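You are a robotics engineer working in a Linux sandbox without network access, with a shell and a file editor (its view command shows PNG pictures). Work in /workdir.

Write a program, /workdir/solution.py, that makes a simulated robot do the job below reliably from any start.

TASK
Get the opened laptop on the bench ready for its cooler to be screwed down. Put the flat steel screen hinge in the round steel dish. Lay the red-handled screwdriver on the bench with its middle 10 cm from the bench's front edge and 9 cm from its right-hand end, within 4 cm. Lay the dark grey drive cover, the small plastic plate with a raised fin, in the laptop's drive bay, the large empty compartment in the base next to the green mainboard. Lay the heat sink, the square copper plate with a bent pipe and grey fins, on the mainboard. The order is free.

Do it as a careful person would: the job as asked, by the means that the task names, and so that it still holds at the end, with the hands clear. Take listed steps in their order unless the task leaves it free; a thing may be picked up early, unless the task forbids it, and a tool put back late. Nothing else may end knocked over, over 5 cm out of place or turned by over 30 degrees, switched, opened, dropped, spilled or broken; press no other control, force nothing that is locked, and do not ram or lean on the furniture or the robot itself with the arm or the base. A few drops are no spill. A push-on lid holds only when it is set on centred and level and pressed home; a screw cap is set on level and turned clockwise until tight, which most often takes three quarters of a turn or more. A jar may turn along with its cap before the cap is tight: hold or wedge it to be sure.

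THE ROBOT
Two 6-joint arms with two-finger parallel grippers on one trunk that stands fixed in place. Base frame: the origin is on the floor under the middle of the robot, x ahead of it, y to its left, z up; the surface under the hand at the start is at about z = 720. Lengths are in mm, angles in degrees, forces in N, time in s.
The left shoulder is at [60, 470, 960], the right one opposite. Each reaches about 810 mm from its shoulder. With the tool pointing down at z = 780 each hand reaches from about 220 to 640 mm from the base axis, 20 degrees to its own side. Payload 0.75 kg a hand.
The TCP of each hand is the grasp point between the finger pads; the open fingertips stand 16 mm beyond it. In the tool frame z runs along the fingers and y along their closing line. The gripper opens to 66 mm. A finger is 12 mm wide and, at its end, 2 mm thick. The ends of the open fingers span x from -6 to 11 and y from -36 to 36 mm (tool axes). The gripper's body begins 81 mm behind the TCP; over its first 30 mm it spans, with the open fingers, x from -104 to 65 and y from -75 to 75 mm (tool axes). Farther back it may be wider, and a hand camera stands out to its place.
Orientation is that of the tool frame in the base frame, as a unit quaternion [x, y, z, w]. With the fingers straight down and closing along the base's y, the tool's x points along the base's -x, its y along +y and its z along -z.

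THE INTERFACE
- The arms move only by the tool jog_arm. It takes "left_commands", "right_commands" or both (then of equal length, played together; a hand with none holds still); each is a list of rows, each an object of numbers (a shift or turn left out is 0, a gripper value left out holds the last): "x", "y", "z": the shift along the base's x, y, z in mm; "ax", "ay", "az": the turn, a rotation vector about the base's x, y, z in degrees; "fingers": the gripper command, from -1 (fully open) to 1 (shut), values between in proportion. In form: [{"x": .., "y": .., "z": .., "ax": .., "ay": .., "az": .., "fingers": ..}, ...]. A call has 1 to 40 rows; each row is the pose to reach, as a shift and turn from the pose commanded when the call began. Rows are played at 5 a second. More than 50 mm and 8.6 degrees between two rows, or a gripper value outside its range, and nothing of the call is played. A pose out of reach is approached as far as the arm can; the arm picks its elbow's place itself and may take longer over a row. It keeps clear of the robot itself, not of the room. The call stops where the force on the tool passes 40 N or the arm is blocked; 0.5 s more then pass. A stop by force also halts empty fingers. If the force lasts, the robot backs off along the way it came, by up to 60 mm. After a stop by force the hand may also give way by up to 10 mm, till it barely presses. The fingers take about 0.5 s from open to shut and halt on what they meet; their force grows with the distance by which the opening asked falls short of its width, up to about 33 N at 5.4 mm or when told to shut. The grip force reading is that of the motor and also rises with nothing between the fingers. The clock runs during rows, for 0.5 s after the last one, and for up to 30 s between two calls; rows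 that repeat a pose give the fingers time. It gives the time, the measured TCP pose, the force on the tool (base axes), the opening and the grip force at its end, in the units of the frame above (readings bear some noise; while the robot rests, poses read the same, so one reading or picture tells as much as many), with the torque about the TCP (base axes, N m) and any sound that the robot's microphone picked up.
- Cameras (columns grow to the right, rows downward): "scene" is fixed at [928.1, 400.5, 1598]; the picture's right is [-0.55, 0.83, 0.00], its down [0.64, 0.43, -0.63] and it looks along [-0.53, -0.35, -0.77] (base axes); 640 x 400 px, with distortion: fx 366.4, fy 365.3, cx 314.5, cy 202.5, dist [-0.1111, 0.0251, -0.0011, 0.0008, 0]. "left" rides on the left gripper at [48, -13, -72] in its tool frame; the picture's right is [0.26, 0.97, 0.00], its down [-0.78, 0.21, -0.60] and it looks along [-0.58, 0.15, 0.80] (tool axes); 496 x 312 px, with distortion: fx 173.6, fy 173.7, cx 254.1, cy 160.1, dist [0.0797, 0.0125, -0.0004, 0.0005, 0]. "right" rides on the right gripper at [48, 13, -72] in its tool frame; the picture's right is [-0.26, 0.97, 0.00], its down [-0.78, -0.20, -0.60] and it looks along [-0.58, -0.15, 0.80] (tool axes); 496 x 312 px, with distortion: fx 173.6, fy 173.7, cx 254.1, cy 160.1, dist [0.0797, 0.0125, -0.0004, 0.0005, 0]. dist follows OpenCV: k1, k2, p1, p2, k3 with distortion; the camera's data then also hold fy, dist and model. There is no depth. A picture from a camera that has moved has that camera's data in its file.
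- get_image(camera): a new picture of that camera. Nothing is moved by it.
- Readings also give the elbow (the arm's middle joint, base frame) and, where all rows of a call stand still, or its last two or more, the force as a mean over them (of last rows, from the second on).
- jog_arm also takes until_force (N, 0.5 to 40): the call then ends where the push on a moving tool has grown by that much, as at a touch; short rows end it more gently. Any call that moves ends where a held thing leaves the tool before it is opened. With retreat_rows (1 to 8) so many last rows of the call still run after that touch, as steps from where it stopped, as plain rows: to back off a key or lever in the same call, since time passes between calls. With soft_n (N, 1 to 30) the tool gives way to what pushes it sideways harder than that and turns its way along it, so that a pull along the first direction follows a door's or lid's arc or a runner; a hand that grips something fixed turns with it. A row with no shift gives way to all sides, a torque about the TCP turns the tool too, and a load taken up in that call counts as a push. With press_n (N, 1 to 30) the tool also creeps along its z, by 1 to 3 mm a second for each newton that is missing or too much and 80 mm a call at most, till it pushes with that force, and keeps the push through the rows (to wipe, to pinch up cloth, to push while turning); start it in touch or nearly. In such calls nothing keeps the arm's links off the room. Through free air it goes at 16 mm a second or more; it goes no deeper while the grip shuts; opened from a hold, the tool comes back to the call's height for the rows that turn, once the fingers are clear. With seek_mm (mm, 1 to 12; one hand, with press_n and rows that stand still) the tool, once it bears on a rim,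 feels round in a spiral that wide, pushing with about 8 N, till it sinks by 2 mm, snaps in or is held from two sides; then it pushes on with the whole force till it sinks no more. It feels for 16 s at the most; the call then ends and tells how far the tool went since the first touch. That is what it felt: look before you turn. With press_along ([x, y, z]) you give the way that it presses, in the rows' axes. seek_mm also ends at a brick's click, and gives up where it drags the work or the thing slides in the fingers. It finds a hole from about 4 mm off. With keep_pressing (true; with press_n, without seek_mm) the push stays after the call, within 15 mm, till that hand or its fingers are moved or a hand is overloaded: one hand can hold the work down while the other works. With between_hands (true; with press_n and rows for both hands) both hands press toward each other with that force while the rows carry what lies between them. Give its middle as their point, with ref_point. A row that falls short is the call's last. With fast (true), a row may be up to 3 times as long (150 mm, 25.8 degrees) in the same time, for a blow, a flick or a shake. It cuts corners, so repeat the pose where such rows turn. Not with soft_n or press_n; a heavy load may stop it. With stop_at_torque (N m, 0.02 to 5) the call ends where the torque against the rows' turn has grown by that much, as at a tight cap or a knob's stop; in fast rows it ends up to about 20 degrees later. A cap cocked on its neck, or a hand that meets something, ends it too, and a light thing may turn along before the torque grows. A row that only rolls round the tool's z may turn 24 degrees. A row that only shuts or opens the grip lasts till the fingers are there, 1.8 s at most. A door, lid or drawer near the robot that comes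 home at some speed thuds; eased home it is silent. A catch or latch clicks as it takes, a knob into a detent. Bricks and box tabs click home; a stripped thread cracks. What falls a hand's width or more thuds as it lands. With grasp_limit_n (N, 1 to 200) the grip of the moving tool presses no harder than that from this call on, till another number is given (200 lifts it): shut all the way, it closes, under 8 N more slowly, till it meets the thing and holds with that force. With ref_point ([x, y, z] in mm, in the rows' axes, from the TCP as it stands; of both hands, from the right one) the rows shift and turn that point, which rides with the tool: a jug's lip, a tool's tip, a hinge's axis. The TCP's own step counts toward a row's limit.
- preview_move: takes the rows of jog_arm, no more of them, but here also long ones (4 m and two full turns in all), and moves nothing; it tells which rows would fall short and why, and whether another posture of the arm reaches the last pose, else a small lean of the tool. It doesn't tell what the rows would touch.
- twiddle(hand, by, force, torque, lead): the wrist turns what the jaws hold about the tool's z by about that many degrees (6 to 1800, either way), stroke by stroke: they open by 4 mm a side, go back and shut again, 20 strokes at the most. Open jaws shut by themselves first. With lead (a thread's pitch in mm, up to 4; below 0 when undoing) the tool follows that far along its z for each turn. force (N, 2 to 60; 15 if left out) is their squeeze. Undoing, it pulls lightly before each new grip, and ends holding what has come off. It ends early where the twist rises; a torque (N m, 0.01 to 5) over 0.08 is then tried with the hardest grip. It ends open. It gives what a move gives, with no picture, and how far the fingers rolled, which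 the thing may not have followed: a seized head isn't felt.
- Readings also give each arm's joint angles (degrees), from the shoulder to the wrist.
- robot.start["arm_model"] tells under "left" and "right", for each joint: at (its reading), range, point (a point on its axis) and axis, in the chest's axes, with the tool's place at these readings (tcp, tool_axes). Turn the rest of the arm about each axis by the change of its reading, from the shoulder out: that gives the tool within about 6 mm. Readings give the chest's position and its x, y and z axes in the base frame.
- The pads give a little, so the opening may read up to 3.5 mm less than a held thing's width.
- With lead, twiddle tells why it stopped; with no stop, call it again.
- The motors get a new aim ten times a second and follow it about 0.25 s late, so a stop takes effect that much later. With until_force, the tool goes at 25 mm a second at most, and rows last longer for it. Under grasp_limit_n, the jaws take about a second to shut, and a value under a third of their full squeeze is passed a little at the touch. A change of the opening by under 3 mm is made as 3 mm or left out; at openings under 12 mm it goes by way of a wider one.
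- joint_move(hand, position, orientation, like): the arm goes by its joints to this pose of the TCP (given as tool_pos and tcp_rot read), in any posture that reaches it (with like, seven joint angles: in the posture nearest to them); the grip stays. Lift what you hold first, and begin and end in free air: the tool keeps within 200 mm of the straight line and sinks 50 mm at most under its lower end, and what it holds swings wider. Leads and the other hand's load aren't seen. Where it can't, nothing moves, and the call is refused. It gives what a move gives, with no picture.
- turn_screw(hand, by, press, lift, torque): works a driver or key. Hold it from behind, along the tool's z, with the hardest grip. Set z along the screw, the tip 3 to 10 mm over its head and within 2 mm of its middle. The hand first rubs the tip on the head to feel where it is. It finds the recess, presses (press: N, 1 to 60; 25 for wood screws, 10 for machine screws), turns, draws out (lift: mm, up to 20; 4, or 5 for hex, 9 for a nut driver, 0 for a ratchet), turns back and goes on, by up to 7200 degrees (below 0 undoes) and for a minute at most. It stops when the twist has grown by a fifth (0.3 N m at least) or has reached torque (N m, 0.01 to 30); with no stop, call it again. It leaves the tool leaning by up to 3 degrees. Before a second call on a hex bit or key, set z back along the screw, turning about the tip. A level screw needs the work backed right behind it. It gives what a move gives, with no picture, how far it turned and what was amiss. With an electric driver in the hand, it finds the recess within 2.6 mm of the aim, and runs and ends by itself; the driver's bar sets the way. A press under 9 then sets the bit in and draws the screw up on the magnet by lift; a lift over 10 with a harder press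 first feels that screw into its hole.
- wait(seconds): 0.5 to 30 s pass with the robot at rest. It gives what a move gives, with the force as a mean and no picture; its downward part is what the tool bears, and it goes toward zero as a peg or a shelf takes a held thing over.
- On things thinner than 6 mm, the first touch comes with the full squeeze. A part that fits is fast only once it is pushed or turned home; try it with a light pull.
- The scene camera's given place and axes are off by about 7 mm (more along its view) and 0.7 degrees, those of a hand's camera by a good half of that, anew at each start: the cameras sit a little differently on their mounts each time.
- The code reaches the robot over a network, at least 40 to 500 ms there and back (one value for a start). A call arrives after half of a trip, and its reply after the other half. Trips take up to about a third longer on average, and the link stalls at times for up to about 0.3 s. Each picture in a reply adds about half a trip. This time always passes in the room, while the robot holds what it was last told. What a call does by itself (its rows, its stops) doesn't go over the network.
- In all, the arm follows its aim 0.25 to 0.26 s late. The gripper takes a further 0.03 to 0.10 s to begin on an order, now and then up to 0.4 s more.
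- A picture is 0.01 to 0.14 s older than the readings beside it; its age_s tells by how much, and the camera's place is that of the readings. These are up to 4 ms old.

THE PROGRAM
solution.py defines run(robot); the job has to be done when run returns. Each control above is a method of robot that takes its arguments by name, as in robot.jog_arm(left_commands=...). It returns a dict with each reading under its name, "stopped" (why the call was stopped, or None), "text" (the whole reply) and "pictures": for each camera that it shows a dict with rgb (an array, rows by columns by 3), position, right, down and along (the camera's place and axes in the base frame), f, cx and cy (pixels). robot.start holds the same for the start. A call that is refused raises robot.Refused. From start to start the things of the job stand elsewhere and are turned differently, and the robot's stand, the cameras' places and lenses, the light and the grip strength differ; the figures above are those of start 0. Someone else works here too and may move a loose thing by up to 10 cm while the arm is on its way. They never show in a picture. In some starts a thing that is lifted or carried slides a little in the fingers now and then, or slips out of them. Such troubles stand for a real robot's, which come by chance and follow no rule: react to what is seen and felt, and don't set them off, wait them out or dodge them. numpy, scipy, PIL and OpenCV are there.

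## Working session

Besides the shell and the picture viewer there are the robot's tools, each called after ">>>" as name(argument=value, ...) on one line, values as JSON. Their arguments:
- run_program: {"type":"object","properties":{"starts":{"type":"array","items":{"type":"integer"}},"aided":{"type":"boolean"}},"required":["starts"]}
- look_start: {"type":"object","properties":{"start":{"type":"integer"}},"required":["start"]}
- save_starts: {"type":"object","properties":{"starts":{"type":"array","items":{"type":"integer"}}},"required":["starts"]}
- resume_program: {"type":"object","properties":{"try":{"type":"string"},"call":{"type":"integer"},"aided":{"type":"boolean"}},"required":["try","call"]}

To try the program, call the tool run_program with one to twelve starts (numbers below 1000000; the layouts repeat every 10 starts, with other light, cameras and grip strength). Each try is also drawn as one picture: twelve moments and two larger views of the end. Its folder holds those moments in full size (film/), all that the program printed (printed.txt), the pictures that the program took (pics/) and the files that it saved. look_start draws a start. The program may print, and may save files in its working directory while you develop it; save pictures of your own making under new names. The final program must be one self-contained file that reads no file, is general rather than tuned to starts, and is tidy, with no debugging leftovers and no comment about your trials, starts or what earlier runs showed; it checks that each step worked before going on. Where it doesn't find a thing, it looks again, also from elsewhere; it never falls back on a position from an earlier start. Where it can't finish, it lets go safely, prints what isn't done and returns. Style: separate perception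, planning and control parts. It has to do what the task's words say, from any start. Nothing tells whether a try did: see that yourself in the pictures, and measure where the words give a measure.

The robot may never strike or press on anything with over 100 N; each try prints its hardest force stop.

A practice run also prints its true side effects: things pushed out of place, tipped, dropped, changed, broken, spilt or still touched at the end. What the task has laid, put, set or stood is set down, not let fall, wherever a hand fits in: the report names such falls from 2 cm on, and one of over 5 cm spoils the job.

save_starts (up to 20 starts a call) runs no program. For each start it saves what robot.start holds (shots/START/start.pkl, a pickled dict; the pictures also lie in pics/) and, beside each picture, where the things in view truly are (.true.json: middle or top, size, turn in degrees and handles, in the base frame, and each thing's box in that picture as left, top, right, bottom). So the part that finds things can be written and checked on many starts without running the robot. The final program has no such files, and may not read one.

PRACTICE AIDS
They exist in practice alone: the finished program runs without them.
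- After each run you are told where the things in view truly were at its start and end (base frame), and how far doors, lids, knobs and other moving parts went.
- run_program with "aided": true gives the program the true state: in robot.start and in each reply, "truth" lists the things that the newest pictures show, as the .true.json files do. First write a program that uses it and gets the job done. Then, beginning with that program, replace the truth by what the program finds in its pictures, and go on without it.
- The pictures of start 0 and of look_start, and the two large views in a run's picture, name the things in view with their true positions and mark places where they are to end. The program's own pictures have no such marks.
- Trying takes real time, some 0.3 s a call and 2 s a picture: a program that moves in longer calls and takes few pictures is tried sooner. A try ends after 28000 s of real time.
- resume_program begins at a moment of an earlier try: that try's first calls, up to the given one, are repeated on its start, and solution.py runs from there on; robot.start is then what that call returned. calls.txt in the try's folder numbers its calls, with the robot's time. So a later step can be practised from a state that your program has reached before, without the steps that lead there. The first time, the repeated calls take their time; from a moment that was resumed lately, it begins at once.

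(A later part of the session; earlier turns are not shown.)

```bash
cd /workdir; cat src/00_head* src/10_geometry* src/20_shapes* src/21_things* src/22_room*
```

```text
"""Get the opened laptop ready for its cooler.

The hinge goes into the dish, the screwdriver to its place near the bench's corner, the drive
cover into the drive bay and the heat sink onto the mainboard.

Parts of this file: geometry, shapes of the things, perception, planning, control, the job.
Lengths are in mm and angles in degrees; a pose is a 4 x 4 matrix in the base frame.
"""
import copy
from contextlib import suppress
from dataclasses import dataclass, replace
from functools import cache, cached_property
from typing import NamedTuple

import cv2
import numpy as np
from scipy.optimize import least_squares
from scipy.spatial.transform import Rotation

HANDS = ("left", "right")
BENCH_Z = 720.0
HOVER = 50.0  # how high over its grasp or goal the hand stops to look
FINGER_GAP = 9.0  # the room on each side of a thing between the fingers that go round it


# ======================================================================================
# Geometry
# ======================================================================================

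def pose(position=(0, 0, 0), turn=(0, 0, 0)):
    """The pose with this position and rotation vector; rows of them give as many poses."""
    position, turn = np.broadcast_arrays(position, turn)
    result = np.tile(np.eye(4), turn.shape[:-1] + (1, 1))
    result[..., :3, :3] = Rotation.from_rotvec(np.radians(turn)).as_matrix()
    result[..., :3, 3] = position
    return result


def flat_pose(x, y, yaw, z=BENCH_Z):
    return pose((x, y, z), (0, 0, yaw))


def shifted(base, shift):
    """The pose moved along the base's axes."""
    return pose(shift) @ base


def raised(base, height):
    return shifted(base, (0, 0, height))


def levelled(frame, z):
    """The pose laid flat at this height."""
    return flat_pose(*frame[:2, 3], yaw_of(frame), z)


def apart(first, second):
    """How far two poses are from each other, seen from above."""
    return norm(first[..., :2, 3] - second[..., :2, 3])


def tilt_of(frame):
    return np.degrees(np.arccos(np.clip(frame[2, 2], -1, 1)))


def inverse(poses):
    return np.linalg.inv(poses)


def transform(frame, points):
    """The points in the base frame; with many frames, one set of points for each."""
    origin = frame[:3, 3] if frame.ndim == 2 else frame[:, None, :3, 3]
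    return np.asarray(points, float) @ np.swapaxes(frame[..., :3, :3], -1, -2) + origin


def turn_of(poses):
    return Rotation.from_matrix(poses[..., :3, :3]).as_rotvec(degrees=True)


def yaw_of(frame):
    return np.degrees(np.arctan2(frame[1, 0], frame[0, 0]))


def wrap(angle, period=360.0):
    return (angle + period / 2) % period - period / 2


def norm(vectors):
    return np.linalg.norm(vectors, axis=-1)


def at_height(points, z):
    """Points of the plane as points in space."""
    points = np.asarray(points, float)
    return np.concatenate([points, np.broadcast_to(z, points.shape[:-1])[..., None]], -1)


def tool_down(position, yaw=0.0, lean=0.0, roll=0.0):
    """A tool pose with the fingers down; lean tips them away from the hand's camera."""
    return (pose(position, (0, 0, yaw)) @ pose(turn=(roll, 0, 0)) @ pose(turn=(0, 180 - lean, 0)))


class Chain:
    """The kinematics of one arm, for many postures at once."""

    MOVING = [0, 1, 3, 4, 5, 6]

    def __init__(self, model, chest):
        self.home = np.array(model["at"])[self.MOVING]
        self.limits = np.array(model["range"])[self.MOVING]
        self.points = np.array(model["point"])[self.MOVING] + chest
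        axes = np.array(model["axis"])[self.MOVING]
        self.axes = axes / norm(axes)[:, None]
        self.cross = np.cross(np.eye(3), self.axes[:, None])
        self.tool = pose(np.add(model["tcp"], chest))
        self.tool[:3, :3] = Rotation.from_matrix(np.transpose(model["tool_axes"])).as_matrix()

    def links(self, joints):
        """The tool's poses, and a point and the direction of each joint's axis."""
        angles = np.radians(np.atleast_2d(joints) - self.home)[..., None, None]
        steps = np.zeros(angles.shape[:2] + (4, 4))
        turns = (np.eye(3) + np.sin(angles) * self.cross
                 + (1 - np.cos(angles)) * (self.cross @ self.cross))
        steps[..., :3, :3] = turns
        steps[..., :3, 3] = self.points - (turns @ self.points[..., None])[..., 0]
        steps[..., 3, 3] = 1
        for joint in range(1, 6):
            steps[:, joint] = steps[:, joint - 1] @ steps[:, joint]
        points = (steps[..., :3, :3] @ self.points[..., None])[..., 0] + steps[..., :3, 3]
        axes = (steps[..., :3, :3] @ self.axes[..., None])[..., 0]
        return steps[:, 5] @ self.tool, points, axes

    def forward(self, joints):
        tools = self.links(joints)[0]
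        return tools[0] if np.ndim(joints) == 1 else tools

    def solve(self, targets, seed, free=np.ones(6, bool), lever=200.0):
        """The joint angles nearest to the seed for these poses, and what they miss them by.

        Only the free joints move; a turn counts as much as the shift it makes at the lever's end.
        """
        targets = np.reshape(targets, (-1, 4, 4))
        joints = np.broadcast_to(seed, (len(targets), 6)).astype(float)
        for _ in range(25):
            tools, points, axes = self.links(joints)
            twist = np.radians(turn_of(targets @ inverse(tools)))
            error = np.hstack([targets[:, :3, 3] - tools[:, :3, 3], lever * twist])
            if norm(error).max() < 0.01:
                break
            rates = np.concatenate([np.cross(axes, tools[:, None, :3, 3] - points), lever * axes], 2)
            rates *= free[:, None]
            normal = rates @ rates.transpose(0, 2, 1) + 20 * np.eye(6)
            step = np.degrees(np.linalg.solve(normal, rates @ error[..., None])[..., 0])
            joints = joints + step / np.maximum(1, np.abs(step).max(1, keepdims=True) / 25)
        return joints, norm(error)

    def posture(self, targets):
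        """The same, in the arm's usual posture with the elbow up and the fingers down."""
        targets = np.reshape(targets, (-1, 4, 4))
        seeds = np.tile(self.home, (len(targets), 1))
        bearings = [np.degrees(np.arctan2(*(place - self.points[0]).T[1::-1]))
                    for place in (targets[:, :3, 3], self.tool[:3, 3])]
        seeds[:, 0] += (bearings[0] - bearings[1]) * np.sign(self.axes[0, 2])
        turn = targets @ inverse(self.forward(seeds))
        seeds[:, 5] += np.degrees(np.arctan2(turn[:, 1, 0], turn[:, 0, 0])) * np.sign(self.axes[5, 2])
        joints, misses = self.solve(targets, seeds)
        return wrap(joints), misses

    def line(self, start, end, step):
        """Postures on the way: the TCP goes straight and eases in, the hand turns with the joints."""
        first, last = self.forward([start, end])[:, :3, 3]
        count = max(int(1.25 * max(norm(last - first) / step, np.abs(end - start).max() / 7)) + 1, 4)
        shares = np.arange(1, count + 1)[:, None] / count
        shares = (shares + np.sin(shares * np.pi / 2) ** 2) / 2
        seeds = start + shares * (end - start)
        poses = self.forward(seeds)
        poses[:, :3, 3] = first + shares * (last - first)
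        return self.solve(poses, seeds)[0]


def convex_order(points):
    """The indices of the corners of these points' hull in the plane, anticlockwise."""
    return cv2.convexHull(np.float32(points), returnPoints=False)[:, 0]


def rectangle(x, y, size_x, size_y):
    return np.array([(-1, -1), (1, -1), (1, 1), (-1, 1)]) * (size_x / 2, size_y / 2) + (x, y)


def circle(radius, count=24):
    angles = np.linspace(0, 2 * np.pi, count, endpoint=False)
    return radius * np.stack([np.cos(angles), np.sin(angles)], -1)


def prism(outline, bottom, top):
    return np.vstack([at_height(outline, bottom), at_height(outline, top)])


def rod(start, end, radius, end_radius=None):
    """A round bar that is not upright."""
    side = np.cross(np.subtract(end, start), (0, 0, 1))
    up = np.cross(side, np.subtract(end, start))
    ring = circle(1, 8) @ np.array([side / norm(side), up / norm(up)])
    return np.vstack([start + radius * ring, end + (end_radius or radius) * ring])


@dataclass
class Block:
    """A box about its frame's origin, with its sides pushed out by the rounding."""
    frame: np.ndarray
    size: tuple
    rounding: float = 0.0

    def on(self, base):
        return Block(base @ self.frame, self.size, self.rounding)

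    @property
    def corners(self):
        x, y, z = self.size
        return transform(self.frame, prism(rectangle(0, 0, x, y), -z / 2, z / 2))

    def beside(self, points):
        """The distance from the sides alone; below zero over, under or in the block."""
        beyond = np.abs(transform(inverse(self.frame), points)[..., :2]) - np.divide(self.size[:2], 2)
        return norm(np.maximum(beyond, 0)) + np.minimum(beyond.max(-1), 0) - self.rounding

    def distance(self, points):
        flat = self.beside(points)
        up = np.abs((points - self.frame[:3, 3]) @ self.frame[:3, 2]) - self.size[2] / 2
        return np.hypot(np.maximum(flat, 0), np.maximum(up, 0)) + np.minimum(np.maximum(flat, up), 0)


# ======================================================================================
# Shapes of the things
# ======================================================================================

# The laptop's frame lies on the bench under the middle of its base, x towards the screen.
LAPTOP_BASE = Block(pose((0, 0, 12)), (251, 340, 24))
LAPTOP_LID = Block(pose((190, 0, 110), (0, 34, 0)), (14, 344, 228))
BAY = Block(pose((-18, 98, 13)), (96, 116, 20))
START_BUTTON = Block(pose((55, -19, 18)), (14, 14, 8))
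BOARD_Z, BAY_Z = 15.5, 3.0
BOARD_OUTLINE = np.array([
    (68, 61), (64.2, -30), (57, -87.5), (47.5, -95), (43.5, -107.5), (47.5, -121.2), (57.5, -128),
    (58.2, -148.2), (25, -149.5), (24.5, -163), (14, -163), (14, -153), (-105, -153), (-105, -163),
    (-121, -163), (-121, -54), (-56.2, -50.8), (-39.5, -31.2), (-38, 29), (30.5, 29.5), (32, 40),
    (41.2, 42), (43, 61)])
SOCKET_OUTLINE = np.array([
    (4.7, -88), (4.7, -140), (-4.7, -140), (-8.8, -134.2), (-26.5, -134.2), (-30.5, -140),
    (-40, -140), (-40, -88), (-30.5, -88), (-26.5, -94.2), (-8.8, -94.2), (-4.7, -88)])
SOCKET_WINDOW = (-17.9, -113.9, 22.2, 24.5)
STEEL_STRIP = (90, 50.6, 42, 161)
# Landmarks: x, y and height above the board, and for the dark patches their size.
DARK_PATCHES = np.array([
    (38.6, -9.7, 0.2, 12, 12), (3.5, 8, 0.3, 14.5, 14), (-23.8, -11.9, 0.5, 6, 20),
    (-25.6, -38.5, 0.3, 6, 6), (-40.7, -58, 0.2, 7, 18), (20.5, -30, 0.2, 6.5, 5),
    (46.7, -66.1, 0, 6, 6), (36.7, -138, -0.5, 7, 7), (50.8, -142.3, -0.7, 5.5, 5.5),
    (-44.4, -132.1, 0, 8, 6), (-77.7, -70, 0.3, 8.5, 9), (-95.4, -139.9, 0, 10, 9),
    (56.4, 32.2, 0.3, 6, 6), (91.2, 121.5, 1.3, 9.5, 10), (104.8, 67.8, 0.6, 3.5, 8.5),
    (73.9, 56.5, 0.7, 2.5, 7.5)])
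COPPER_RINGS = np.array([
    (49.4, 50.2, 0.2), (-50.7, -84, -0.2), (-113.9, -59.9, 0.1), (-111.6, -155.8, -0.6)])
SCREW_BOSSES = np.array([
    (38.2, 163.3, -1.2), (48.4, 105.5, -1.8), (-110.2, 147.2, -0.6), (-110, 82.1, -1.1),
    (-114.2, 24.2, -1.6)])
SOCKET_HOLES = np.array([
    (-0.2, -88, 0.7), (-0.2, -139.9, 0.4), (-35.5, -88, 0.8), (-35.5, -140, 0.4)])

# The bench's frame lies at its front right corner; behind its front strip it is not free.
BENCH_FIXTURES = (Block(pose((381, 16, 90)), (40, 40, 180)), Block(pose((383, 881, 90)), (40, 40, 180)),
                  Block(pose((545, 745, 35)), (310, 290, 70)))
ROBOT_SLAB = Block(pose((0, 0, 813)), (370, 1220, 42))

class Tint(NamedTuple):
    """What sets a part off from its ground, and limits to the redness and darkness of both."""
    redder: float = 0.0
    darker: float = 0.0
    brighter: float = 0.0
    least_red: float = -9.0
    lightest: float = -9.0
    darkest: float = 9.0
    darkest_ground: float = 9.0


RED, COPPER = Tint(redder=0.7, least_red=0.6), Tint(2, 0, 0.7, least_red=0.25)
DARK, GREY, PLASTIC = Tint(darker=1), Tint(1, 1.5, lightest=0.3), Tint(darker=1.3, lightest=0.2, darkest=3.5)
STEEL, STEEL_ON_GREEN = Tint(0, 2, 2, -0.4, darkest=2), Tint(1.3, 0, 0.6, -0.6, darkest=1.5)
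DARK_ON_LIGHT = Tint(darker=1.5, least_red=-0.4, lightest=0.6, darkest_ground=1.3)


@dataclass
class Part:
    """A convex body, its tint, and how much its outline counts."""
    corners: np.ndarray
    tint: Tint
    weight: float = 1.0


@dataclass
class Grip:
    """Where the fingertips go in a thing's frame, the tool's yaw, and the thing's width there.

    The tool may roll so far; on letting go the fingers open by the gap on each side.
    """
    point: tuple
    yaw: float
    width: float
    roll: float = 5.0
    gap: float = FINGER_GAP
    cost: float = 0.0

    @property
    def wide(self):
        return self.width + 2 * FINGER_GAP

    @property
    def loose(self):
        return self.width + 2 * self.gap


@dataclass(eq=False)
class Thing:
    """Parts in a frame that lies under the thing's middle, and what helps to find them.

    A match of the outline counts from the quality "sure" and the share "shown" on. Grain is the
    step of a search, and a hand's camera looks at the thing from the viewing distance. The window
    is a patch that shows where its outlines overlap, as a floor does through a rim. The face is a
    grid of points of one even tone. On the laptop and off it, a thing may have several looks.
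    """
    name: str
    parts: list
    grips: tuple = ()
    sure: float = 0.52
    shown: float = 0.6
    grain: float = 3.0
    viewing: float = 220.0
    window: tuple = ()
    face: np.ndarray = None
    looks_on_laptop: tuple = ()
    looks_off_laptop: tuple = ()
    is_round: bool = False

    def looks(self, height):
        return (self.looks_on_laptop if height in (BOARD_Z, BAY_Z) else self.looks_off_laptop) or (self,)

    @cached_property
    def corners(self):
        return np.vstack([part.corners for part in self.parts])

    def bodies(self, place):
        return [transform(place, part.corners) for part in self.parts]

    @cached_property
    def block(self):
        low, high = self.corners.min(0), self.corners.max(0)
        if self.is_round:
            return Block(pose((low + high) / 2), (0, 0, high[2]), high[0])
        return Block(pose((low + high) / 2), tuple(high - low))


def hinge():
    def either_side_up(steel, barrel, weight, **limits):
        parts = [Part(rod((2.8, 22.2, 3.6), (2.8, 12, 3.6), 3.1), barrel, weight),
                 Part(rod((2.8, 12, 3.6), (2.8, 4.1, 3.6), 1.8), steel),
                 *(Part(prism(leaf, 0.5, 1.7), steel) for leaf in leaves)]
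        turned = [replace(part, corners=(5.6, 0, 7.2) + part.corners * (-1, 1, -1)) for part in parts]
        return [Thing("hinge", side, grain=1.5, **limits) for side in (parts, turned)]

    leaves = ([(32.7, 15), (21.7, -22.4), (10.8, -12.7), (13.6, 1.2), (17.6, 6.5), (27.3, 14.4)],
              [(17.6, 6.5), (13.6, 1.2), (4.8, 3.8), (5.8, 7.3)],
              [(-0.1, 21.8), (-0.1, 11.3), (-12.9, 9.6), (-19.5, 16.5), (-13.9, 21.8)],
              [(-12.9, 9.6), (-14.8, -1.8), (-25.8, -1.8), (-27.9, 8.5), (-19.5, 16.5)],
              [(-19.5, 16.5), (-21, 8.5), (-32.9, 8.5), (-32.9, 16.5)])
    on_green = either_side_up(STEEL_ON_GREEN, GREY, 2)
    # Steel on grey may be lost in glare, so there the dark barrel counts most.
    on_grey = either_side_up(STEEL._replace(darkest_ground=1.5), DARK_ON_LIGHT, 12, sure=0.4, shown=0.85)
    return Thing("hinge", on_green[0].parts, (Grip((2, 13.1, 2), 0, 18.3),), viewing=175,
                 looks_on_laptop=on_green, looks_off_laptop=on_grey)


def drive_cover():
    foot, flange = rectangle(-8.8, -31, 81.3, 3), rectangle(6, -28.3, 88, 8.5)
    parts = [Part(prism(rectangle(-8.8, 0, 81.3, 65), 0, 2.5), PLASTIC),
             Part(np.vstack([at_height(foot, 0), prism(flange, 23, 26)]), PLASTIC)]
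    face = at_height(np.moveaxis(np.mgrid[-43:27:5, -26:27:5], 0, -1), 2.5)
    grips = tuple(Grip((x, -28.3, 11), 0, 8.5, cost=cost) for x, cost in ((-3, 0), (-33, 6), (22, 6)))
    return Thing("drive cover", parts, grips, sure=0.58, face=face)


def heat_sink():
    bends = at_height([(-9, -34), (21, -33.5), (34, -31), (42, -25.5), (46.5, -15), (48.5, 3)], 3.5)
    parts = [Part(prism(rectangle(-31.5, -34.5, 45, 45), 0, 5), COPPER),
             Part(prism(rectangle(49, 30, 28, 54), 0, 12), GREY)]
    parts += [Part(rod(start, end, 3.2), COPPER) for start, end in zip(bends, bends[1:])]
    grips = (Grip((49, 14, 1.5), 90, 28), Grip((-22, -34.5, -1), 0, 45, cost=15),
             Grip((15, -33.5, -1), 0, 6.4, cost=15))
    return Thing("heat sink", parts, grips)


def screwdriver():
    sections = [(0.5, 6), (6, 7.5), (18, 5.3), (32, 9.3), (66, 9.3), (73, 5)]
    parts = [Part(rod((x0, 0, 9.3), (x1, 0, 9.3), r0, r1), RED)
             for (x0, r0), (x1, r1) in zip(sections, sections[1:])]
    parts.append(Part(rod((-72, 0, 8), (0.5, 0, 9), 2), DARK))
    return Thing("screwdriver", parts, (Grip((40, 0, 0.5), 0, 18, roll=15, gap=5),))


DISH_FLOOR = 14.5


def screw_dish():
    def ring(radius, z):
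        return at_height(circle(radius, 36), z)

    bowl = Part(np.vstack([ring(52, 0), ring(65, DISH_FLOOR), ring(74.5, 42)]), STEEL)
    window = [Part(ring(62.5, DISH_FLOOR), STEEL), Part(ring(70, 42), STEEL)]
    grips = tuple(Grip((x, y, 31), np.degrees(np.arctan2(y, x)) + 90, 5) for x, y in circle(71, 12))
    return Thing("dish", [bowl], grips, viewing=250, window=window, is_round=True)


HINGE, COVER, SINK, SCREWDRIVER, DISH = hinge(), drive_cover(), heat_sink(), screwdriver(), screw_dish()

# A finger in the tool's frame, with y counted from its pad.
FINGER = np.array([(-2.3, 0, 16), (-2.3, 2.7, 16), (7.3, 0, 16), (7.3, 2.7, 16), (-29.3, 7.5, -58),
                   (-17.3, 34.8, -58), (24.3, 7.5, -58), (22.3, 34.8, -58)])
KNUCKLE = rod((21.9, 6.6, -51.4), (21.9, 47.8, -51.4), 7)
FINGERTIP = np.array([2.5, 0, 16])
FULL_OPENING = 66.0


def both_fingers(part, opening):
    return [(part + (0, opening / 2, 0)) * (1, side, 1) for side in (-1, 1)]


# Balls that cover the hand: the middle in the tool's frame, the radius, and the finger it rides on.
HAND_BALLS = np.array([
    (2.5, 2, 11, 5.5, 1), (1.5, 5, 0, 9, 1), (1, 9, -14, 13, 1), (0, 14, -32, 19, 1), (-2, 22, -55, 27, 1),
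    (-1, 20, -87, 33, 0), (-14, 55, -90, 23, 0), (12, 55, -90, 23, 0), (50, 13, -80, 21, 0), (-60, 0, -115, 32, 0),
    (-92, 0, -115, 32, 0), (0, 0, -125, 36, 0), (0, 0, -165, 36, 0), (0, 0, -205, 40, 0)])
HAND_BALLS = np.unique(np.vstack([HAND_BALLS, HAND_BALLS * (1, -1, 1, 1, -1)]), axis=0)


class Room:
    """Where the laptop, the bench and the loose things are, as far as that is known."""

    def __init__(self, laptop):
        self.laptop, self.bench, self.places = laptop, None, {}

    def heights(self, points, thing=None):
        """How high over the bench a thing lies whose middle is over these points."""
        heights = np.where(BAY.on(self.laptop).beside(points) < 0, BAY_Z,
                           BOARD_Z * (LAPTOP_BASE.on(self.laptop).beside(points) < 0))
        if thing is DISH or DISH not in self.places:
            return heights
        return np.where(DISH.block.on(self.places[DISH]).beside(points) < -12, DISH_FLOOR, heights)

    def ground(self, point, thing=None):
        """What a thing with its middle over this point lies on."""
        return {0: "bench", DISH_FLOOR: DISH}.get(float(self.heights(point, thing)), "base")

    def laid(self, thing, place):
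        """The thing's pose, lying flat on what is under this one."""
        return levelled(place, BENCH_Z + self.heights(place[:3, 3], thing))

    def may_lie(self, thing, points):
        """Tells over which points a thing's middle can be."""
        possible = np.ones(points.shape[:-1], bool)
        if self.bench is not None:
            possible = transform(inverse(self.bench), points)[..., :2].min(-1) > 0
        return possible & (LAPTOP_BASE.on(self.laptop).beside(points) > 50) if thing is DISH else possible

    def tall_blocks(self):
        fixtures = [] if self.bench is None else [block.on(self.bench) for block in BENCH_FIXTURES]
        return [ROBOT_SLAB, LAPTOP_LID.on(self.laptop), *fixtures]

    def distance(self, points, without=()):
        """How far points are from all that stands in the room, but for what is named."""
        low = {thing: thing.block.on(place) for thing, place in self.places.items()}
        low.update(base=LAPTOP_BASE.on(self.laptop), button=START_BUTTON.on(self.laptop))
        blocks = self.tall_blocks() + [block for key, block in low.items() if key not in without]
        return np.min([block.distance(points) for block in blocks], 0)
```

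```bash
cd /workdir; cat src/30_picture* src/31_board* src/32_outline*
```

```text
# ======================================================================================
# Perception: pictures
# ======================================================================================

def camera_frame(data):
    frame = pose(data["position"])
    axes = np.transpose([data["right"], data["down"], data["along"]])
    frame[:3, :3] = Rotation.from_matrix(axes).as_matrix()
    return frame


def white_balanced(rgb):
    """The picture without the colour cast that its nearly grey pixels share."""
    rgb = np.asarray(rgb, np.float32)
    casts = (rgb + 1) / (rgb + 1).mean(2, keepdims=True)
    grey = (np.abs(casts - 1).max(2) < 0.2) & (rgb.min(2) > 50) & (rgb.max(2) < 245)
    cast = np.median(np.vstack([casts[grey], np.ones((1, 3), np.float32)]), axis=0)
    return np.minimum(rgb / cast, 255 / cast.max())


class Picture:
    """One picture with its camera's place, which the calibration may put right."""

    def __init__(self, data, hand=None, joints=None):
        self.rgb = white_balanced(data["rgb"])
        self.focal = np.array([data["f"], data.get("fy", data["f"])])
        self.centre = np.array([data["cx"], data["cy"]])
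        self.dist = np.array(data.get("dist", np.zeros(5)), float)
        self.frame = camera_frame(data)
        self.hand, self.joints = hand, joints
        self.clear = np.ones(self.rgb.shape[:2], np.float32)
        red, green, _ = np.moveaxis(self.rgb, -1, 0)
        light = np.log(self.rgb.mean(2) + 15)
        redness, darkness = 6 * (red - green) / (red + green + 30), 2.5 * (np.percentile(light, 80) - light)
        self.tints = np.dstack([redness, darkness]).astype(np.float32)

    def lens(self, local):
        """The pixels of points given in the camera's own axes."""
        depth = np.maximum(local[..., 2], 1.0)
        x, y = local[..., 0] / depth, local[..., 1] / depth
        k1, k2, p1, p2, k3 = self.dist
        r2 = np.minimum(x * x + y * y, 3.0)
        gain = 1 + r2 * (k1 + r2 * (k2 + r2 * k3))
        u = x * gain + 2 * p1 * x * y + p2 * (r2 + 2 * x * x)
        v = y * gain + p1 * (r2 + 2 * y * y) + 2 * p2 * x * y
        return np.stack([u, v], -1) * self.focal + self.centre

    def project(self, points):
        return self.lens((points - self.frame[:3, 3]) @ self.frame[:3, :3])

    def hide(self, body, margin=2):
        """Marks what a convex body in the base frame covers as not in view."""
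        local = transform(inverse(self.frame), body)
        ahead, behind = local[local[:, 2] >= 5, None], local[local[:, 2] < 5]
        cuts = ahead + (behind - ahead) * (ahead[..., 2:] - 5) / (ahead[..., 2:] - behind[:, 2:])
        local = np.vstack([ahead[:, 0], cuts.reshape(-1, 3)])
        if len(local) < 3:
            return
        corners = local[convex_order(local[:, :2] / local[:, 2:])]
        rim = np.linspace(corners, np.roll(corners, -1, 0), 30, axis=1).reshape(-1, 3)
        pixels = np.clip(self.lens(rim), -30000, 30000).round().astype(np.int32)
        cv2.fillPoly(self.clear, [pixels], 0)
        cv2.polylines(self.clear, [pixels], True, 0, 2 * margin)

    def without(self, bodies):
        """A copy in which these bodies are hidden, too."""
        picture = copy.copy(self)
        picture.clear = self.clear.copy()
        for body in bodies:
            picture.hide(body)
        return picture

    def read(self, image, pixels):
        """The image's values at these pixels; zero beyond its border."""
        grid = pixels.reshape(-1, pixels.shape[-2], 2).astype(np.float32)
        values = cv2.remap(image, grid, None, cv2.INTER_LINEAR)
        return values.reshape(pixels.shape[:-1] + image.shape[2:])

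    def sample(self, points, image=None):
        """The colours at these points in space, and whether they are in view."""
        pixels = self.project(points)
        seen = self.read(self.clear, pixels) > 0.99
        return self.read(self.rgb if image is None else image, pixels), seen

    def sharpness(self, points):
        """Pixels per mm on a level surface at these points."""
        depth = np.maximum((points - self.frame[:3, 3]) @ self.frame[:3, 2], 1.0)
        return self.focal[0] * np.sqrt(np.abs(self.frame[2, 3] - points[..., 2]) / depth ** 3)


def plane_grid(frame, half_x, half_y, step):
    """Points on the frame's xy plane: rows follow its x and columns its y."""
    xs, ys = (np.arange(-int(half / step), int(half / step) + 1) * step for half in (half_x, half_y))
    return transform(frame, at_height(np.stack(np.meshgrid(xs, ys, indexing="ij"), -1), 0.0))


class Drawing:
    """A square top view that is drawn in mm about its middle."""

    def __init__(self, half, step, channels=()):
        self.step, self.middle = step, int(half / step)
        self.image = np.zeros((2 * self.middle + 1,) * 2 + channels, np.uint8)

    def polygon(self, outline, colour):
        pixels = (np.asarray(outline)[:, 1::-1] / self.step + self.middle) * 16
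        cv2.fillPoly(self.image, [pixels.round().astype(np.int32)], colour, shift=4)

    def box(self, x, y, size_x, size_y, colour):
        self.polygon(rectangle(x, y, size_x, size_y), colour)

    def disc(self, x, y, radius, colour):
        self.polygon(circle(radius) + (x, y), colour)


def ramp(values, low, high):
    return np.clip((values - low) / (high - low), 0, 1).astype(np.float32)


def greenness(rgb):
    red, green, blue = np.moveaxis(rgb, -1, 0)
    return ramp((green - red) / (green + 15), 0.05, 0.18) * ramp(blue / (green + 1), 0.3, 0.45)


def peak(scores):
    """The row and column of the highest score, finer than a pixel, or None at the border."""
    row, column = np.unravel_index(np.argmax(scores), scores.shape)
    if not (0 < row < scores.shape[0] - 1 and 0 < column < scores.shape[1] - 1):
        return None
    lines = scores[row - 1:row + 2, column], scores[row, column - 1:column + 2]
    return np.add((row, column), [(a - c) / (2 * (a - 2 * b + c) - 1e-9) for a, b, c in lines])


# ======================================================================================
# Perception: the mainboard as a reference, and the arms' calibration
# ======================================================================================

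def draw_board(step):
    green, dark, copper, steel = (60, 150, 95), (50, 50, 55), (225, 175, 130), (220, 225, 230)
    drawing = Drawing(180, step, (3,))
    drawing.image[:] = 30
    drawing.polygon(BOARD_OUTLINE, green)
    drawing.box(*STEEL_STRIP, (150, 150, 140))
    drawing.polygon(SOCKET_OUTLINE, steel)
    drawing.box(*SOCKET_WINDOW, green)
    drawing.box(-113, -155.5, 16, 15, (200, 150, 110))
    for x, y, _, size_x, size_y in DARK_PATCHES:
        drawing.box(x, y, size_x, size_y, dark)
    for spots, outer, inner, rim, core in ((COPPER_RINGS, 4.5, 1.5, copper, dark),
                                           (SCREW_BOSSES, 4, 1.3, (170, 165, 145), dark),
                                           (SOCKET_HOLES, 4.8, 2.2, steel, green)):
        for x, y, _ in spots:
            drawing.disc(x, y, outer, rim)
            drawing.disc(x, y, inner, core)
    return drawing


class BoardFinder:
    """Finds the mainboard by its green shape and then by its chips, rings and holes."""

    COARSE = 3.0

    def __init__(self):
        drawing = draw_board(0.25)
        self.image = cv2.GaussianBlur(drawing.image.astype(np.float32), (0, 0), 3)
        self.marks = np.vstack([DARK_PATCHES[:, :3], COPPER_RINGS, SCREW_BOSSES, SOCKET_HOLES,
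                                [SOCKET_WINDOW[:2] + (0.6,)]]) + (0, 0, BOARD_Z)
        rounds = len(self.marks) - len(DARK_PATCHES) - 1
        sizes = np.r_[DARK_PATCHES[:, 3:].max(1), np.full(rounds, 9), max(SOCKET_WINDOW[2:])]
        self.patches = [self.colours(plane_grid(pose(mark), size / 2 + 3, size / 2 + 3, 1))
                        for mark, size in zip(self.marks, sizes)]

    def colours(self, points):
        """What the bare laptop looks like at these points of its own frame."""
        pixels = (points[..., 1::-1] + 180) * 4
        return cv2.remap(self.image, pixels.astype(np.float32), None, cv2.INTER_LINEAR)

    def outline_match(self, picture, guess, reach, turns):
        """The laptop's pose at which the board's shape covers the most green, and that share."""
        board = guess @ pose((0, 0, BOARD_Z))
        grid = plane_grid(board, 180 + reach, 180 + reach, self.COARSE)
        colours, seen = picture.sample(grid)
        evidence = (2 * greenness(colours) - 1) * seen
        best = (-np.inf, guess)
        for turn in turns:
            local = plane_grid(pose(turn=(0, 0, -turn)), 180, 180, self.COARSE)
            green = greenness(self.colours(local))
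            shape = green - 0.5 * (cv2.dilate(green, np.ones((9, 9))) - green)
            scores = cv2.matchTemplate(evidence.astype(np.float32), shape, cv2.TM_CCORR)
            spot = np.unravel_index(np.argmax(scores), scores.shape)
            shift = (np.array(spot) - (np.array(scores.shape) - 1) / 2) * self.COARSE
            if scores.max() / green.sum() > best[0]:
                best = (scores.max() / green.sum(), guess @ flat_pose(*shift, turn, 0))
        return best[1], best[0]

    def landmarks(self, picture, laptop, reach):
        """The indices and pixels of the landmarks that show near their expected places."""
        found, pixels = [], []
        for index, (mark, patch) in enumerate(zip(self.marks, self.patches)):
            frame = laptop @ pose(mark)
            half = len(patch) // 2 + reach
            colours, seen = picture.sample(plane_grid(frame, half, half, 1))
            if picture.sharpness(frame[:3, 3]) < 0.4 or not seen[reach:-reach, reach:-reach].all():
                continue
            scores = cv2.matchTemplate(colours, patch, cv2.TM_CCOEFF_NORMED)
            spot = peak(scores)
            if spot is not None and scores.max() > 0.6:
                found.append(index)
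                pixels.append(picture.project(transform(frame, [*(spot - reach), 0])))
        return np.array(found, int), np.reshape(pixels, (-1, 2))

    def measure(self, picture, laptop):
        """Points of the laptop's frame and their pixels, or None where too little shows."""
        for coarse in (False, True):
            guess = laptop
            if coarse:
                guess = self.outline_match(picture, laptop, 90, np.arange(-12, 13, 3))[0]
            for reach in (9, 6, 3):
                found, pixels = self.landmarks(picture, guess, reach)
                if len(found) < 6:
                    break
                guess, misses = self.fit(picture, guess, self.marks[found], pixels)
            else:
                good = misses < 1.2
                if good.sum() >= 7 and good.mean() > 0.7:
                    return self.marks[found[good]], pixels[good]
        return None

    @staticmethod
    def fit(picture, laptop, points, pixels):
        """Where the laptop seems to lie, if the camera's place is taken as it is."""
        def moved(change):
            return picture.frame @ pose(change[:3], change[3:]) @ inverse(picture.frame) @ laptop

        def misses(change):
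            return picture.project(transform(moved(change), points)) - pixels

        def residuals(change):
            return np.r_[misses(change).ravel(), change[:3] / 40, change[3:] / 10]

        change = np.zeros(6)
        for scale in (4.0, 0.7):
            change = least_squares(residuals, change, loss="cauchy", f_scale=scale, max_nfev=20).x
        return moved(change), norm(misses(change))


# ======================================================================================
# Perception: things by their outlines
# ======================================================================================

class Outline:
    """Points on a thing's outline as seen from the eye, in its own frame; thin parts weigh less."""

    def __init__(self, thing, eye, spacing):
        view = self.view_axes(eye, thing.corners.mean(0))

        def flat(points):
            local = (points - eye) @ view
            return local[:, :2] / local[:, 2:]

        rows = []
        for parts, overlap in ((thing.parts, False), (thing.window, True)):
            hulls = [part.corners[convex_order(flat(part.corners))] for part in parts]
            for hull, part in zip(hulls, parts):
                points, normals = self.along_edges(hull, eye, spacing)
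                shown = np.ones(len(points), bool)
                for other in hulls:
                    if other is not hull:
                        shown &= inside(flat(other), flat(points + 0.8 * normals)) == overlap
                depth = -np.einsum("pck,pk->pc", part.corners - points[:, None], normals).min(1) / 2
                tints, weights = np.tile(part.tint, (len(points), 1)), np.clip(depth / 6, 0.3, 1)
                rows.append(np.c_[points, normals, tints, depth, weights * part.weight][shown])
        self.points, self.normals, self.tints, self.depth, weights = np.hsplit(np.vstack(rows), [3, 6, -2, -1])
        self.weights, self.distance = weights[:, 0], norm(eye)

    @staticmethod
    def view_axes(eye, middle):
        along = (middle - eye) / norm(middle - eye)
        right = np.cross(np.eye(3)[np.argmin(np.abs(along))], along)
        right /= norm(right)
        return np.transpose([right, np.cross(along, right), along])

    @staticmethod
    def along_edges(hull, eye, spacing):
        """Evenly spread points on a closed line, and their outward normals across the view."""
        edges = np.roll(hull, -1, 0) - hull
        normals = np.cross(edges, hull - eye)
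        lengths = norm(normals) / norm(hull - eye)
        marks = np.arange(spacing / 2, lengths.sum(), spacing)
        edge = np.searchsorted(np.cumsum(lengths), marks)
        share = 1 - (np.cumsum(lengths)[edge] - marks) / lengths[edge]
        return hull[edge] + share[:, None] * edges[edge], normals[edge] / norm(normals[edge])[:, None]

    def inner(self, gap):
        return self.points - np.minimum(gap, self.depth) * self.normals

    def contrast(self, picture, places, gap):
        """For each pose, the sum of the contrasts across the outline and the points in view."""
        gap = max(gap, 1.1 * self.distance / picture.focal[0])
        (inner, inner_seen), (outer, outer_seen) = (
            picture.sample(transform(places, side), picture.tints)
            for side in (self.inner(gap), self.points + gap * self.normals))
        seen = (inner_seen & outer_seen) * self.weights
        return (tint_contrast(inner, outer, self.tints.T) * seen).sum(-1), seen.sum(-1)


def tint_contrast(inner, outer, tint):
    """How well redness and darkness on both sides of an outline bear out a tint: up to 1."""
    tint, redness, darkness = Tint(*tint), inner[..., 0], inner[..., 1]
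    redder, darker = redness - outer[..., 0], darkness - outer[..., 1]
    steps = [np.where(weight > 0, np.float32(weight) * step, -0.5)
             for weight, step in zip(tint, (redder, darker, -darker))]
    # Glare makes red things pale.
    within = ((redness - np.minimum(darkness, 0) > tint.least_red) & (darkness > tint.lightest)
              & (darkness < tint.darkest) & (outer[..., 1] < tint.darkest_ground))
    return np.where(within, np.tanh(np.maximum(np.maximum(*steps[:2]), steps[2])), -0.2)


def inside(polygon, points):
    """Which points lie in an anticlockwise convex polygon."""
    edges, offsets = np.roll(polygon, -1, 0) - polygon, points[:, None] - polygon
    return (edges[:, 0] * offsets[..., 1] > edges[:, 1] * offsets[..., 0]).all(1)


@dataclass
class Sighting:
    """A pose, the mean contrast along its outline there, and the share of that which is in view."""
    look: Thing
    place: np.ndarray
    quality: float
    share: float

    @property
    def score(self):
        return self.quality * self.share + 0.3 * (1 - self.share)

    def counts(self, of_quality=1.0, of_share=1.0):
        return self.quality > of_quality * self.look.sure and self.share > of_share * self.look.shown


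def refine(thing, pictures, place, spread, spacing=2.5, pull=0.002):
    """The best pose near the given one; spread is the doubt along and about the thing's axes."""
    def match(places, guess, gap):
        outlines = [Outline(thing, transform(inverse(guess), picture.frame[:3, 3]), spacing)
                    for picture in pictures]
        sums, counts = np.sum([outline.contrast(picture, places, gap)
                               for outline, picture in zip(outlines, pictures)], 0)
        total = sum(outline.weights.sum() for outline in outlines)
        return Sighting(thing, guess, sums / np.maximum(counts, 1), counts / total)

    random = np.random.default_rng(0)
    spread = np.asarray(spread, float)
    mean, shape, guess = np.zeros(6), np.eye(6), place
    for gap in spread[:3].max() * 0.62 ** np.arange(8):
        draws = mean + random.normal(size=(140, 6)) @ shape.T * (spread > 0)
        scores = match(place @ pose(*np.hsplit(draws * spread, 2)), guess, gap).score
        best = draws[np.argsort(pull * (draws ** 2).sum(1) - scores)[:14]]
        shape = np.linalg.cholesky(0.8 * (best - mean).T @ (best - mean) / 14 + 0.15 * shape @ shape.T)
        mean = best.mean(0)
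        guess = place @ pose(*np.split(mean * spread, 2))
    sighting = match(guess, guess, 1.0)
    if thing.face is not None:
        sighting.quality -= np.mean([unevenness(picture, transform(guess, thing.face)) for picture in pictures])
    return sighting


def refine_flat(thing, picture, place):
    return refine(thing, [picture], place, (thing.grain, thing.grain, 0, 0, 0, 0 if thing.is_round else 4))


def unevenness(picture, grid):
    """The share of a grid's points that differ in tone from their neighbours, beyond a few."""
    tints, seen = picture.sample(grid, picture.tints)
    steps = [np.diff(np.where(seen, tints[..., 1], np.nan), axis=axis).ravel() for axis in (0, 1)]
    steps = np.abs(np.concatenate(steps))
    return max((steps > 0.35).sum() / (np.isfinite(steps).sum() + 1) - 0.1, 0)


def search(thing, picture, area, half_x, half_y, allowed, count=3):
    """The likeliest poses of a thing that lies flat in a rectangle on the area's xy plane.

    The function "allowed" tells for points of the plane whether the thing's middle may be there.
    """
    step, gap = thing.grain, 1.3 * thing.grain
    margin = int(1.3 * norm(thing.corners).max() / step)
    eye = transform(inverse(area), picture.frame[:3, 3])

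    @cache
    def layer(height):
        grid = plane_grid(area @ pose((0, 0, height)), half_x + margin * step, half_y + margin * step, step)
        return grid, *picture.sample(grid, picture.tints)

    @cache
    def edges(height, tint, direction):
        grid, inner, inner_seen = layer(height)
        beside = grid + area[:3, :2] @ circle(2 * gap, 12)[direction]
        outer, outer_seen = picture.sample(beside, picture.tints)
        return np.where(inner_seen & outer_seen, tint_contrast(inner, outer, tint), 0.15)

    rows, columns = np.array(layer(0)[0].shape[:2]) - 2 * margin
    yaws = np.zeros(1) if thing.is_round else np.arange(0, 360, 7.5)
    scores = np.zeros((len(yaws), rows, columns), np.float32)
    for score, yaw in zip(scores, yaws):
        turn = pose(turn=(0, 0, yaw))
        outline = Outline(thing, transform(inverse(turn), eye), 2.2 * step)
        points, normals = transform(turn, outline.inner(gap)), transform(turn, outline.normals)
        heights = 20 * np.round(points[:, 2:] / 20)
        points += (heights - points[:, 2:]) * eye / eye[2]
        offsets = np.clip(np.round(points / step).astype(int) + margin, 0, 2 * margin)
        directions = np.round(np.arctan2(normals[:, 1], normals[:, 0]) * 6 / np.pi).astype(int) % 12
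        for index, (row, column, _) in enumerate(offsets):
            contrast = edges(heights[index, 0], tuple(outline.tints[index]), directions[index])
            score += np.float32(outline.weights[index]) * contrast[row:row + rows, column:column + columns]
        score /= outline.weights.sum()
    scores[:, ~allowed(layer(0)[0][margin:-margin, margin:-margin])] = -np.inf
    places = []
    while len(places) < count and scores.max() > 0.2:
        index, row, column = np.unravel_index(np.argmax(scores), scores.shape)
        places.append(area @ flat_pose((row - rows // 2) * step, (column - columns // 2) * step, yaws[index], 0))
        similar = np.abs(wrap(yaws - yaws[index])) < 40
        scores[similar, max(row - 10, 0):row + 11, max(column - 10, 0):column + 11] = -np.inf
    return places
```

```bash
cd /workdir; cat src/33_calib* src/34_bench* src/35_eyes*
```

```text
# ======================================================================================
# Perception: the arms' calibration
# ======================================================================================

class Calibration:
    """The joints' offsets, the hand cameras' mounts and the laptop's pose that fit all views."""

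    SPREAD = np.array([1.5, 0.8, 0.8, 3, 1.5, 3, 0.3, 0.3, 0.4, 0.4, 0.4, 0.4])
    LAPTOP_SPREAD = np.array([20, 20, 3.0])

    def __init__(self, chains, mounts, laptop):
        self.chains, self.given_mounts, self.mounts = chains, mounts, dict(mounts)
        self.errors = {hand: np.zeros(12) for hand in HANDS}
        self.laptop = laptop
        self.views = []

    def offsets(self, hand):
        return self.errors[hand][:6]

    def mount(self, hand, errors=None):
        errors = self.errors[hand] if errors is None else errors
        return pose(FINGERTIP + errors[6:9], errors[9:]) @ pose(-FINGERTIP) @ self.mounts[hand]

    def tool(self, hand, joints):
        return self.chains[hand].forward(joints + self.offsets(hand))

    def camera(self, hand, joints):
        return self.tool(hand, joints) @ self.mount(hand)

    def see_fingers(self, hand, pictures):
        """Shifts the camera's mount so that the open fingers lie where these pictures show them."""
        view = copy.copy(pictures[0])
        view.frame, view.clear = self.given_mounts[hand], np.ones_like(view.clear)
        view.tints = np.percentile([picture.tints for picture in pictures], 25, axis=0).astype(np.float32)
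        fingers = Thing("fingers", [Part(finger, DARK) for finger in both_fingers(FINGER, FULL_OPENING)])
        outline = Outline(fingers, view.frame[:3, 3], 1.5)
        outline.weights = 1.0 * (outline.points[:, 2] > -20)
        shift = np.zeros(3)
        for step, count in ((1.5, 8), (0.5, 4), (0.2, 3)):
            shifts = shift + step * np.mgrid[(slice(-count, count + 1),) * 3].reshape(3, -1).T
            shift = shifts[np.argmax(outline.contrast(view, pose(shifts), step)[0])]
        self.mounts[hand] = shifted(view.frame, -shift)

    def add_view(self, picture, points, pixels):
        self.views.append((picture, points, pixels))
        self.refit()

    def refit(self):
        first = self.laptop

        def residuals(values):
            laptop = first @ flat_pose(*values[24:], 0)
            parts = [values / np.r_[self.SPREAD, self.SPREAD, self.LAPTOP_SPREAD]]
            for hand, errors in zip(HANDS, values[:24].reshape(2, 12)):
                views = [view for view in self.views if view[0].hand == hand]
                if not views:
                    continue
                mount = self.mount(hand, errors)
                joints = np.array([picture.joints for picture, _, _ in views]) + errors[:6]
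                into_camera = inverse(self.chains[hand].forward(joints) @ mount) @ laptop
                for (picture, points, pixels), frame in zip(views, into_camera):
                    parts.append((picture.lens(transform(frame, points)) - pixels).ravel())
            return np.concatenate(parts)

        start = np.r_[self.errors["left"], self.errors["right"], 0, 0, 0]
        values = least_squares(residuals, start, loss="soft_l1", f_scale=2, max_nfev=25).x
        self.errors = dict(zip(HANDS, values[:24].reshape(2, 12)))
        self.laptop = first @ flat_pose(*values[24:], 0)


# ======================================================================================
# Perception: the bench's edges
# ======================================================================================

def edge_evidence(picture, strip, half_depth, half_length):
    """For each x of the strip: how clearly a plain surface begins there, and how much shows."""
    colours, seen = picture.sample(plane_grid(strip, half_depth + 14, half_length, 2))
    levels = np.log(colours + 15) * seen[..., None]
    levels, seen = (cv2.blur(np.float32(image), (11, 1)) for image in (levels, seen))
    rows = len(levels) - 14
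    outer, inner, deeper, deepest = (levels[start:start + rows] for start in (5, 9, 11, 14))
    seen = np.min([seen[start:start + rows] for start in (5, 9, 14)], 0) > 0.99
    uneven = np.maximum(norm(deeper - inner), norm(deepest - deeper))
    return (np.tanh((norm(outer - inner) - 2 * uneven).clip(0) / 0.06) * seen).sum(1), seen.sum(1)


def find_edge(pictures, strip, half_depth, half_length, turns=(0,)):
    """A frame on the straight edge that all views show at one place of the bench's plane.

    Lines on the floor lie far below that plane, so each view shows them elsewhere.
    """
    best = (0.0, strip)
    for turn in turns:
        frame = strip @ pose(turn=(0, 0, turn))
        sums, counts = np.moveaxis(
            [edge_evidence(picture, frame, half_depth, half_length) for picture in pictures], 1, 0)
        scores = (sums.sum(0) - sums.max(0)) / (counts.sum(0) - counts.max(0) + 40)
        scores = np.convolve(scores, [0.25, 0.5, 0.25], "same")
        if scores.max() > best[0]:
            best = (scores.max(), frame @ pose((2 * (np.argmax(scores) - len(scores) // 2), 0, 0)))
    return best[1], best[0]


# ======================================================================================
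# Perception: what the job asks of the cameras
# ======================================================================================

class Eyes:
    """Takes pictures with their cameras' places put right, and finds things in them."""

    def __init__(self, link, chains):
        self.link, self.board = link, BoardFinder()
        self.given_mounts = {hand: inverse(link.tool(hand)) @ camera_frame(link.start["pictures"][hand])
                             for hand in HANDS}
        self.calibration = Calibration(chains, self.given_mounts, None)
        self.room = Room(None)
        self.scene_laptop = None

    def take(self, camera):
        return self.link.call("get_image", camera=camera)["pictures"][camera]

    def laptop_in(self, data):
        place, share = self.board.outline_match(Picture(data), flat_pose(450, 50, 0), 300, np.arange(-24, 25, 2))
        return place if share > 0.45 else None

    def find_laptop(self, data):
        """Finds the laptop roughly in a picture; tells whether it did."""
        self.room.laptop = self.calibration.laptop = self.laptop_in(data)
        return self.room.laptop is not None

    def align_scene(self, data):
        """Notes where the scene camera sees the laptop."""
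        seen = self.laptop_in(data)
        self.scene_laptop = self.room.laptop if seen is None else seen

    def scene_picture(self, data=None):
        """A picture of the scene camera, whose place is put right by where it saw the laptop."""
        picture = Picture(data or self.take("scene"))
        picture.frame = self.calibration.laptop @ inverse(self.scene_laptop) @ picture.frame
        picture.hide(LAPTOP_LID.on(self.room.laptop).corners, 0)
        return picture

    def hand_picture(self, hand):
        data = self.take(hand)
        tool = camera_frame(data) @ inverse(self.given_mounts[hand])
        joints = self.calibration.chains[hand].solve(tool, self.link.joints(hand))[0][0]
        return self.place_picture(Picture(data, hand, joints))

    def place_picture(self, picture):
        """Gives a hand's picture its calibrated place and masks the fingers."""
        picture.frame = self.calibration.camera(picture.hand, picture.joints)
        picture.clear[:] = 1
        self.hide_fingers(picture, self.calibration.tool(picture.hand, picture.joints),
                          self.link.opening(picture.hand))
        picture.hide(LAPTOP_LID.on(self.room.laptop).corners, 0)
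        return picture

    @staticmethod
    def hide_fingers(picture, tool, opening):
        for part in both_fingers(FINGER, opening) + both_fingers(KNUCKLE, opening):
            picture.hide(transform(tool, part))

    def field_of_view(self, hand):
        """A picture in the tool's frame that tells what the hand's camera sees past open fingers."""
        picture = Picture(self.link.start["pictures"][hand])
        picture.frame = self.calibration.mount(hand)
        self.hide_fingers(picture, np.eye(4), FULL_OPENING)
        return picture

    def calibrate(self, pictures):
        """Learns from the newest of a hand's views of the mainboard; tells whether it showed."""
        picture = pictures[-1]
        if len(pictures) in (2, 4, 7):
            self.calibration.see_fingers(picture.hand, pictures)
        landmarks = self.board.measure(self.place_picture(picture), self.calibration.laptop)
        if landmarks is not None:
            self.calibration.add_view(picture, *landmarks)
            self.room.laptop = self.calibration.laptop
        return landmarks is not None

    def follow_laptop(self, picture):
        """Brings the laptop's place up to date where the mainboard shows."""
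        first = self.room.laptop
        landmarks = self.board.measure(picture, first)
        if landmarks is not None:
            def misses(change):
                points = transform(first @ flat_pose(*change, 0), landmarks[0])
                return (picture.project(points) - landmarks[1]).ravel()

            self.room.laptop = first @ flat_pose(*least_squares(misses, np.zeros(3)).x, 0)

    def find_bench(self, near, others):
        """Finds the bench's front right corner; tells whether both edges were clear.

        All pictures give the front edge's direction, those near the corner its place.
        """
        laptop = self.calibration.laptop
        near, others = ([self.place_picture(picture) for picture in group] for group in (near, others))
        # The front edge runs somewhere between the robot and the laptop.
        low, high = ROBOT_SLAB.size[0] / 2 - laptop[0, 3], -LAPTOP_BASE.size[0] / 2
        front, front_score = find_edge(near + others, laptop @ pose(((low + high) / 2, -200, 0)),
                                       (high - low) / 2, 400, np.arange(-6, 6.1, 0.5))
        end, end_score = find_edge(near, front @ flat_pose(180, -300, 90, 0), 300, 170)
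        corner = find_edge(near, end @ flat_pose(110, 180, -90, 0), 10, 110)[0]
        if min(front_score, end_score) < 0.38:
            return False
        self.room.bench = corner @ pose((0, -110, 0))
        return True

    def surface_view(self, thing, picture, height):
        """The picture as it counts for a thing at this height: on the bench, only the bench."""
        if height > 0:
            return picture
        others = [body for other, place in self.room.places.items() if other is not thing
                  and (thing, other) != (DISH, HINGE) for body in other.bodies(place)]
        return picture.without([LAPTOP_BASE.on(self.room.laptop).corners, *others])

    def candidates(self, thing, picture, centre, reach):
        """Sightings of a thing that lies flat on any surface within reach of a point."""
        grid = plane_grid(pose(centre), reach, reach, 5)
        grid = grid[self.room.may_lie(thing, grid)]
        heights, found = self.room.heights(grid, thing), []
        for height in np.unique(heights):
            def allowed(points):
                return self.room.may_lie(thing, points) & (self.room.heights(points, thing) == height)

            low, high = grid[heights == height, :2].min(0), grid[heights == height, :2].max(0)
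            area = flat_pose(*(low + high) / 2, 0, BENCH_Z + height)
            view = self.surface_view(thing, picture, height)
            found += [refine_flat(look, view, place) for look in thing.looks(height)
                      for place in search(look, view, area, *(high - low) / 2 + 5, allowed)]
        return found

    def recheck(self, thing, picture):
        """The sighting of a thing at its noted place."""
        place = self.room.places[thing]
        height = self.room.heights(place[:3, 3], thing)
        view = self.surface_view(thing, picture, height)
        return max((refine_flat(look, view, place) for look in thing.looks(height)), key=lambda seen: seen.score)

    def find(self, thing, picture, centre, reach=130):
        """Notes and returns the place of a thing near a point, or None; its noted place is favoured."""
        noted = [self.recheck(thing, picture)] if thing in self.room.places else []
        found = [replace(seen, quality=seen.quality + 0.05) for seen in noted if seen.counts(0.85, 0.6)]
        if not any(seen.counts(1.3) for seen in found):
            found += [seen for seen in self.candidates(thing, picture, centre, reach) if seen.counts()]
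        if not found:
            return None
        self.room.places[thing] = max(found, key=lambda seen: seen.score).place
        return self.room.places[thing]

    def is_gone(self, thing, picture):
        """Tells whether a picture shows a thing's noted place without it."""
        seen = self.recheck(thing, picture)
        return seen.share > 0.35 and not (seen.counts(0.8, 0) and apart(seen.place, self.room.places[thing]) < 10)

    def guesses(self, thing, picture):
        """Places on the bench where the scene camera may show the thing, the best first."""
        picture = picture.without([LAPTOP_BASE.on(self.room.laptop).corners])
        found = [seen for y in (-350, 350) for seen in
                 self.candidates(thing, picture, transform(self.room.laptop, (30, y, 0)), 200)]
        return [seen.place for seen in sorted(found, key=lambda seen: -seen.score) if seen.counts(0.75, 0.7)]
```

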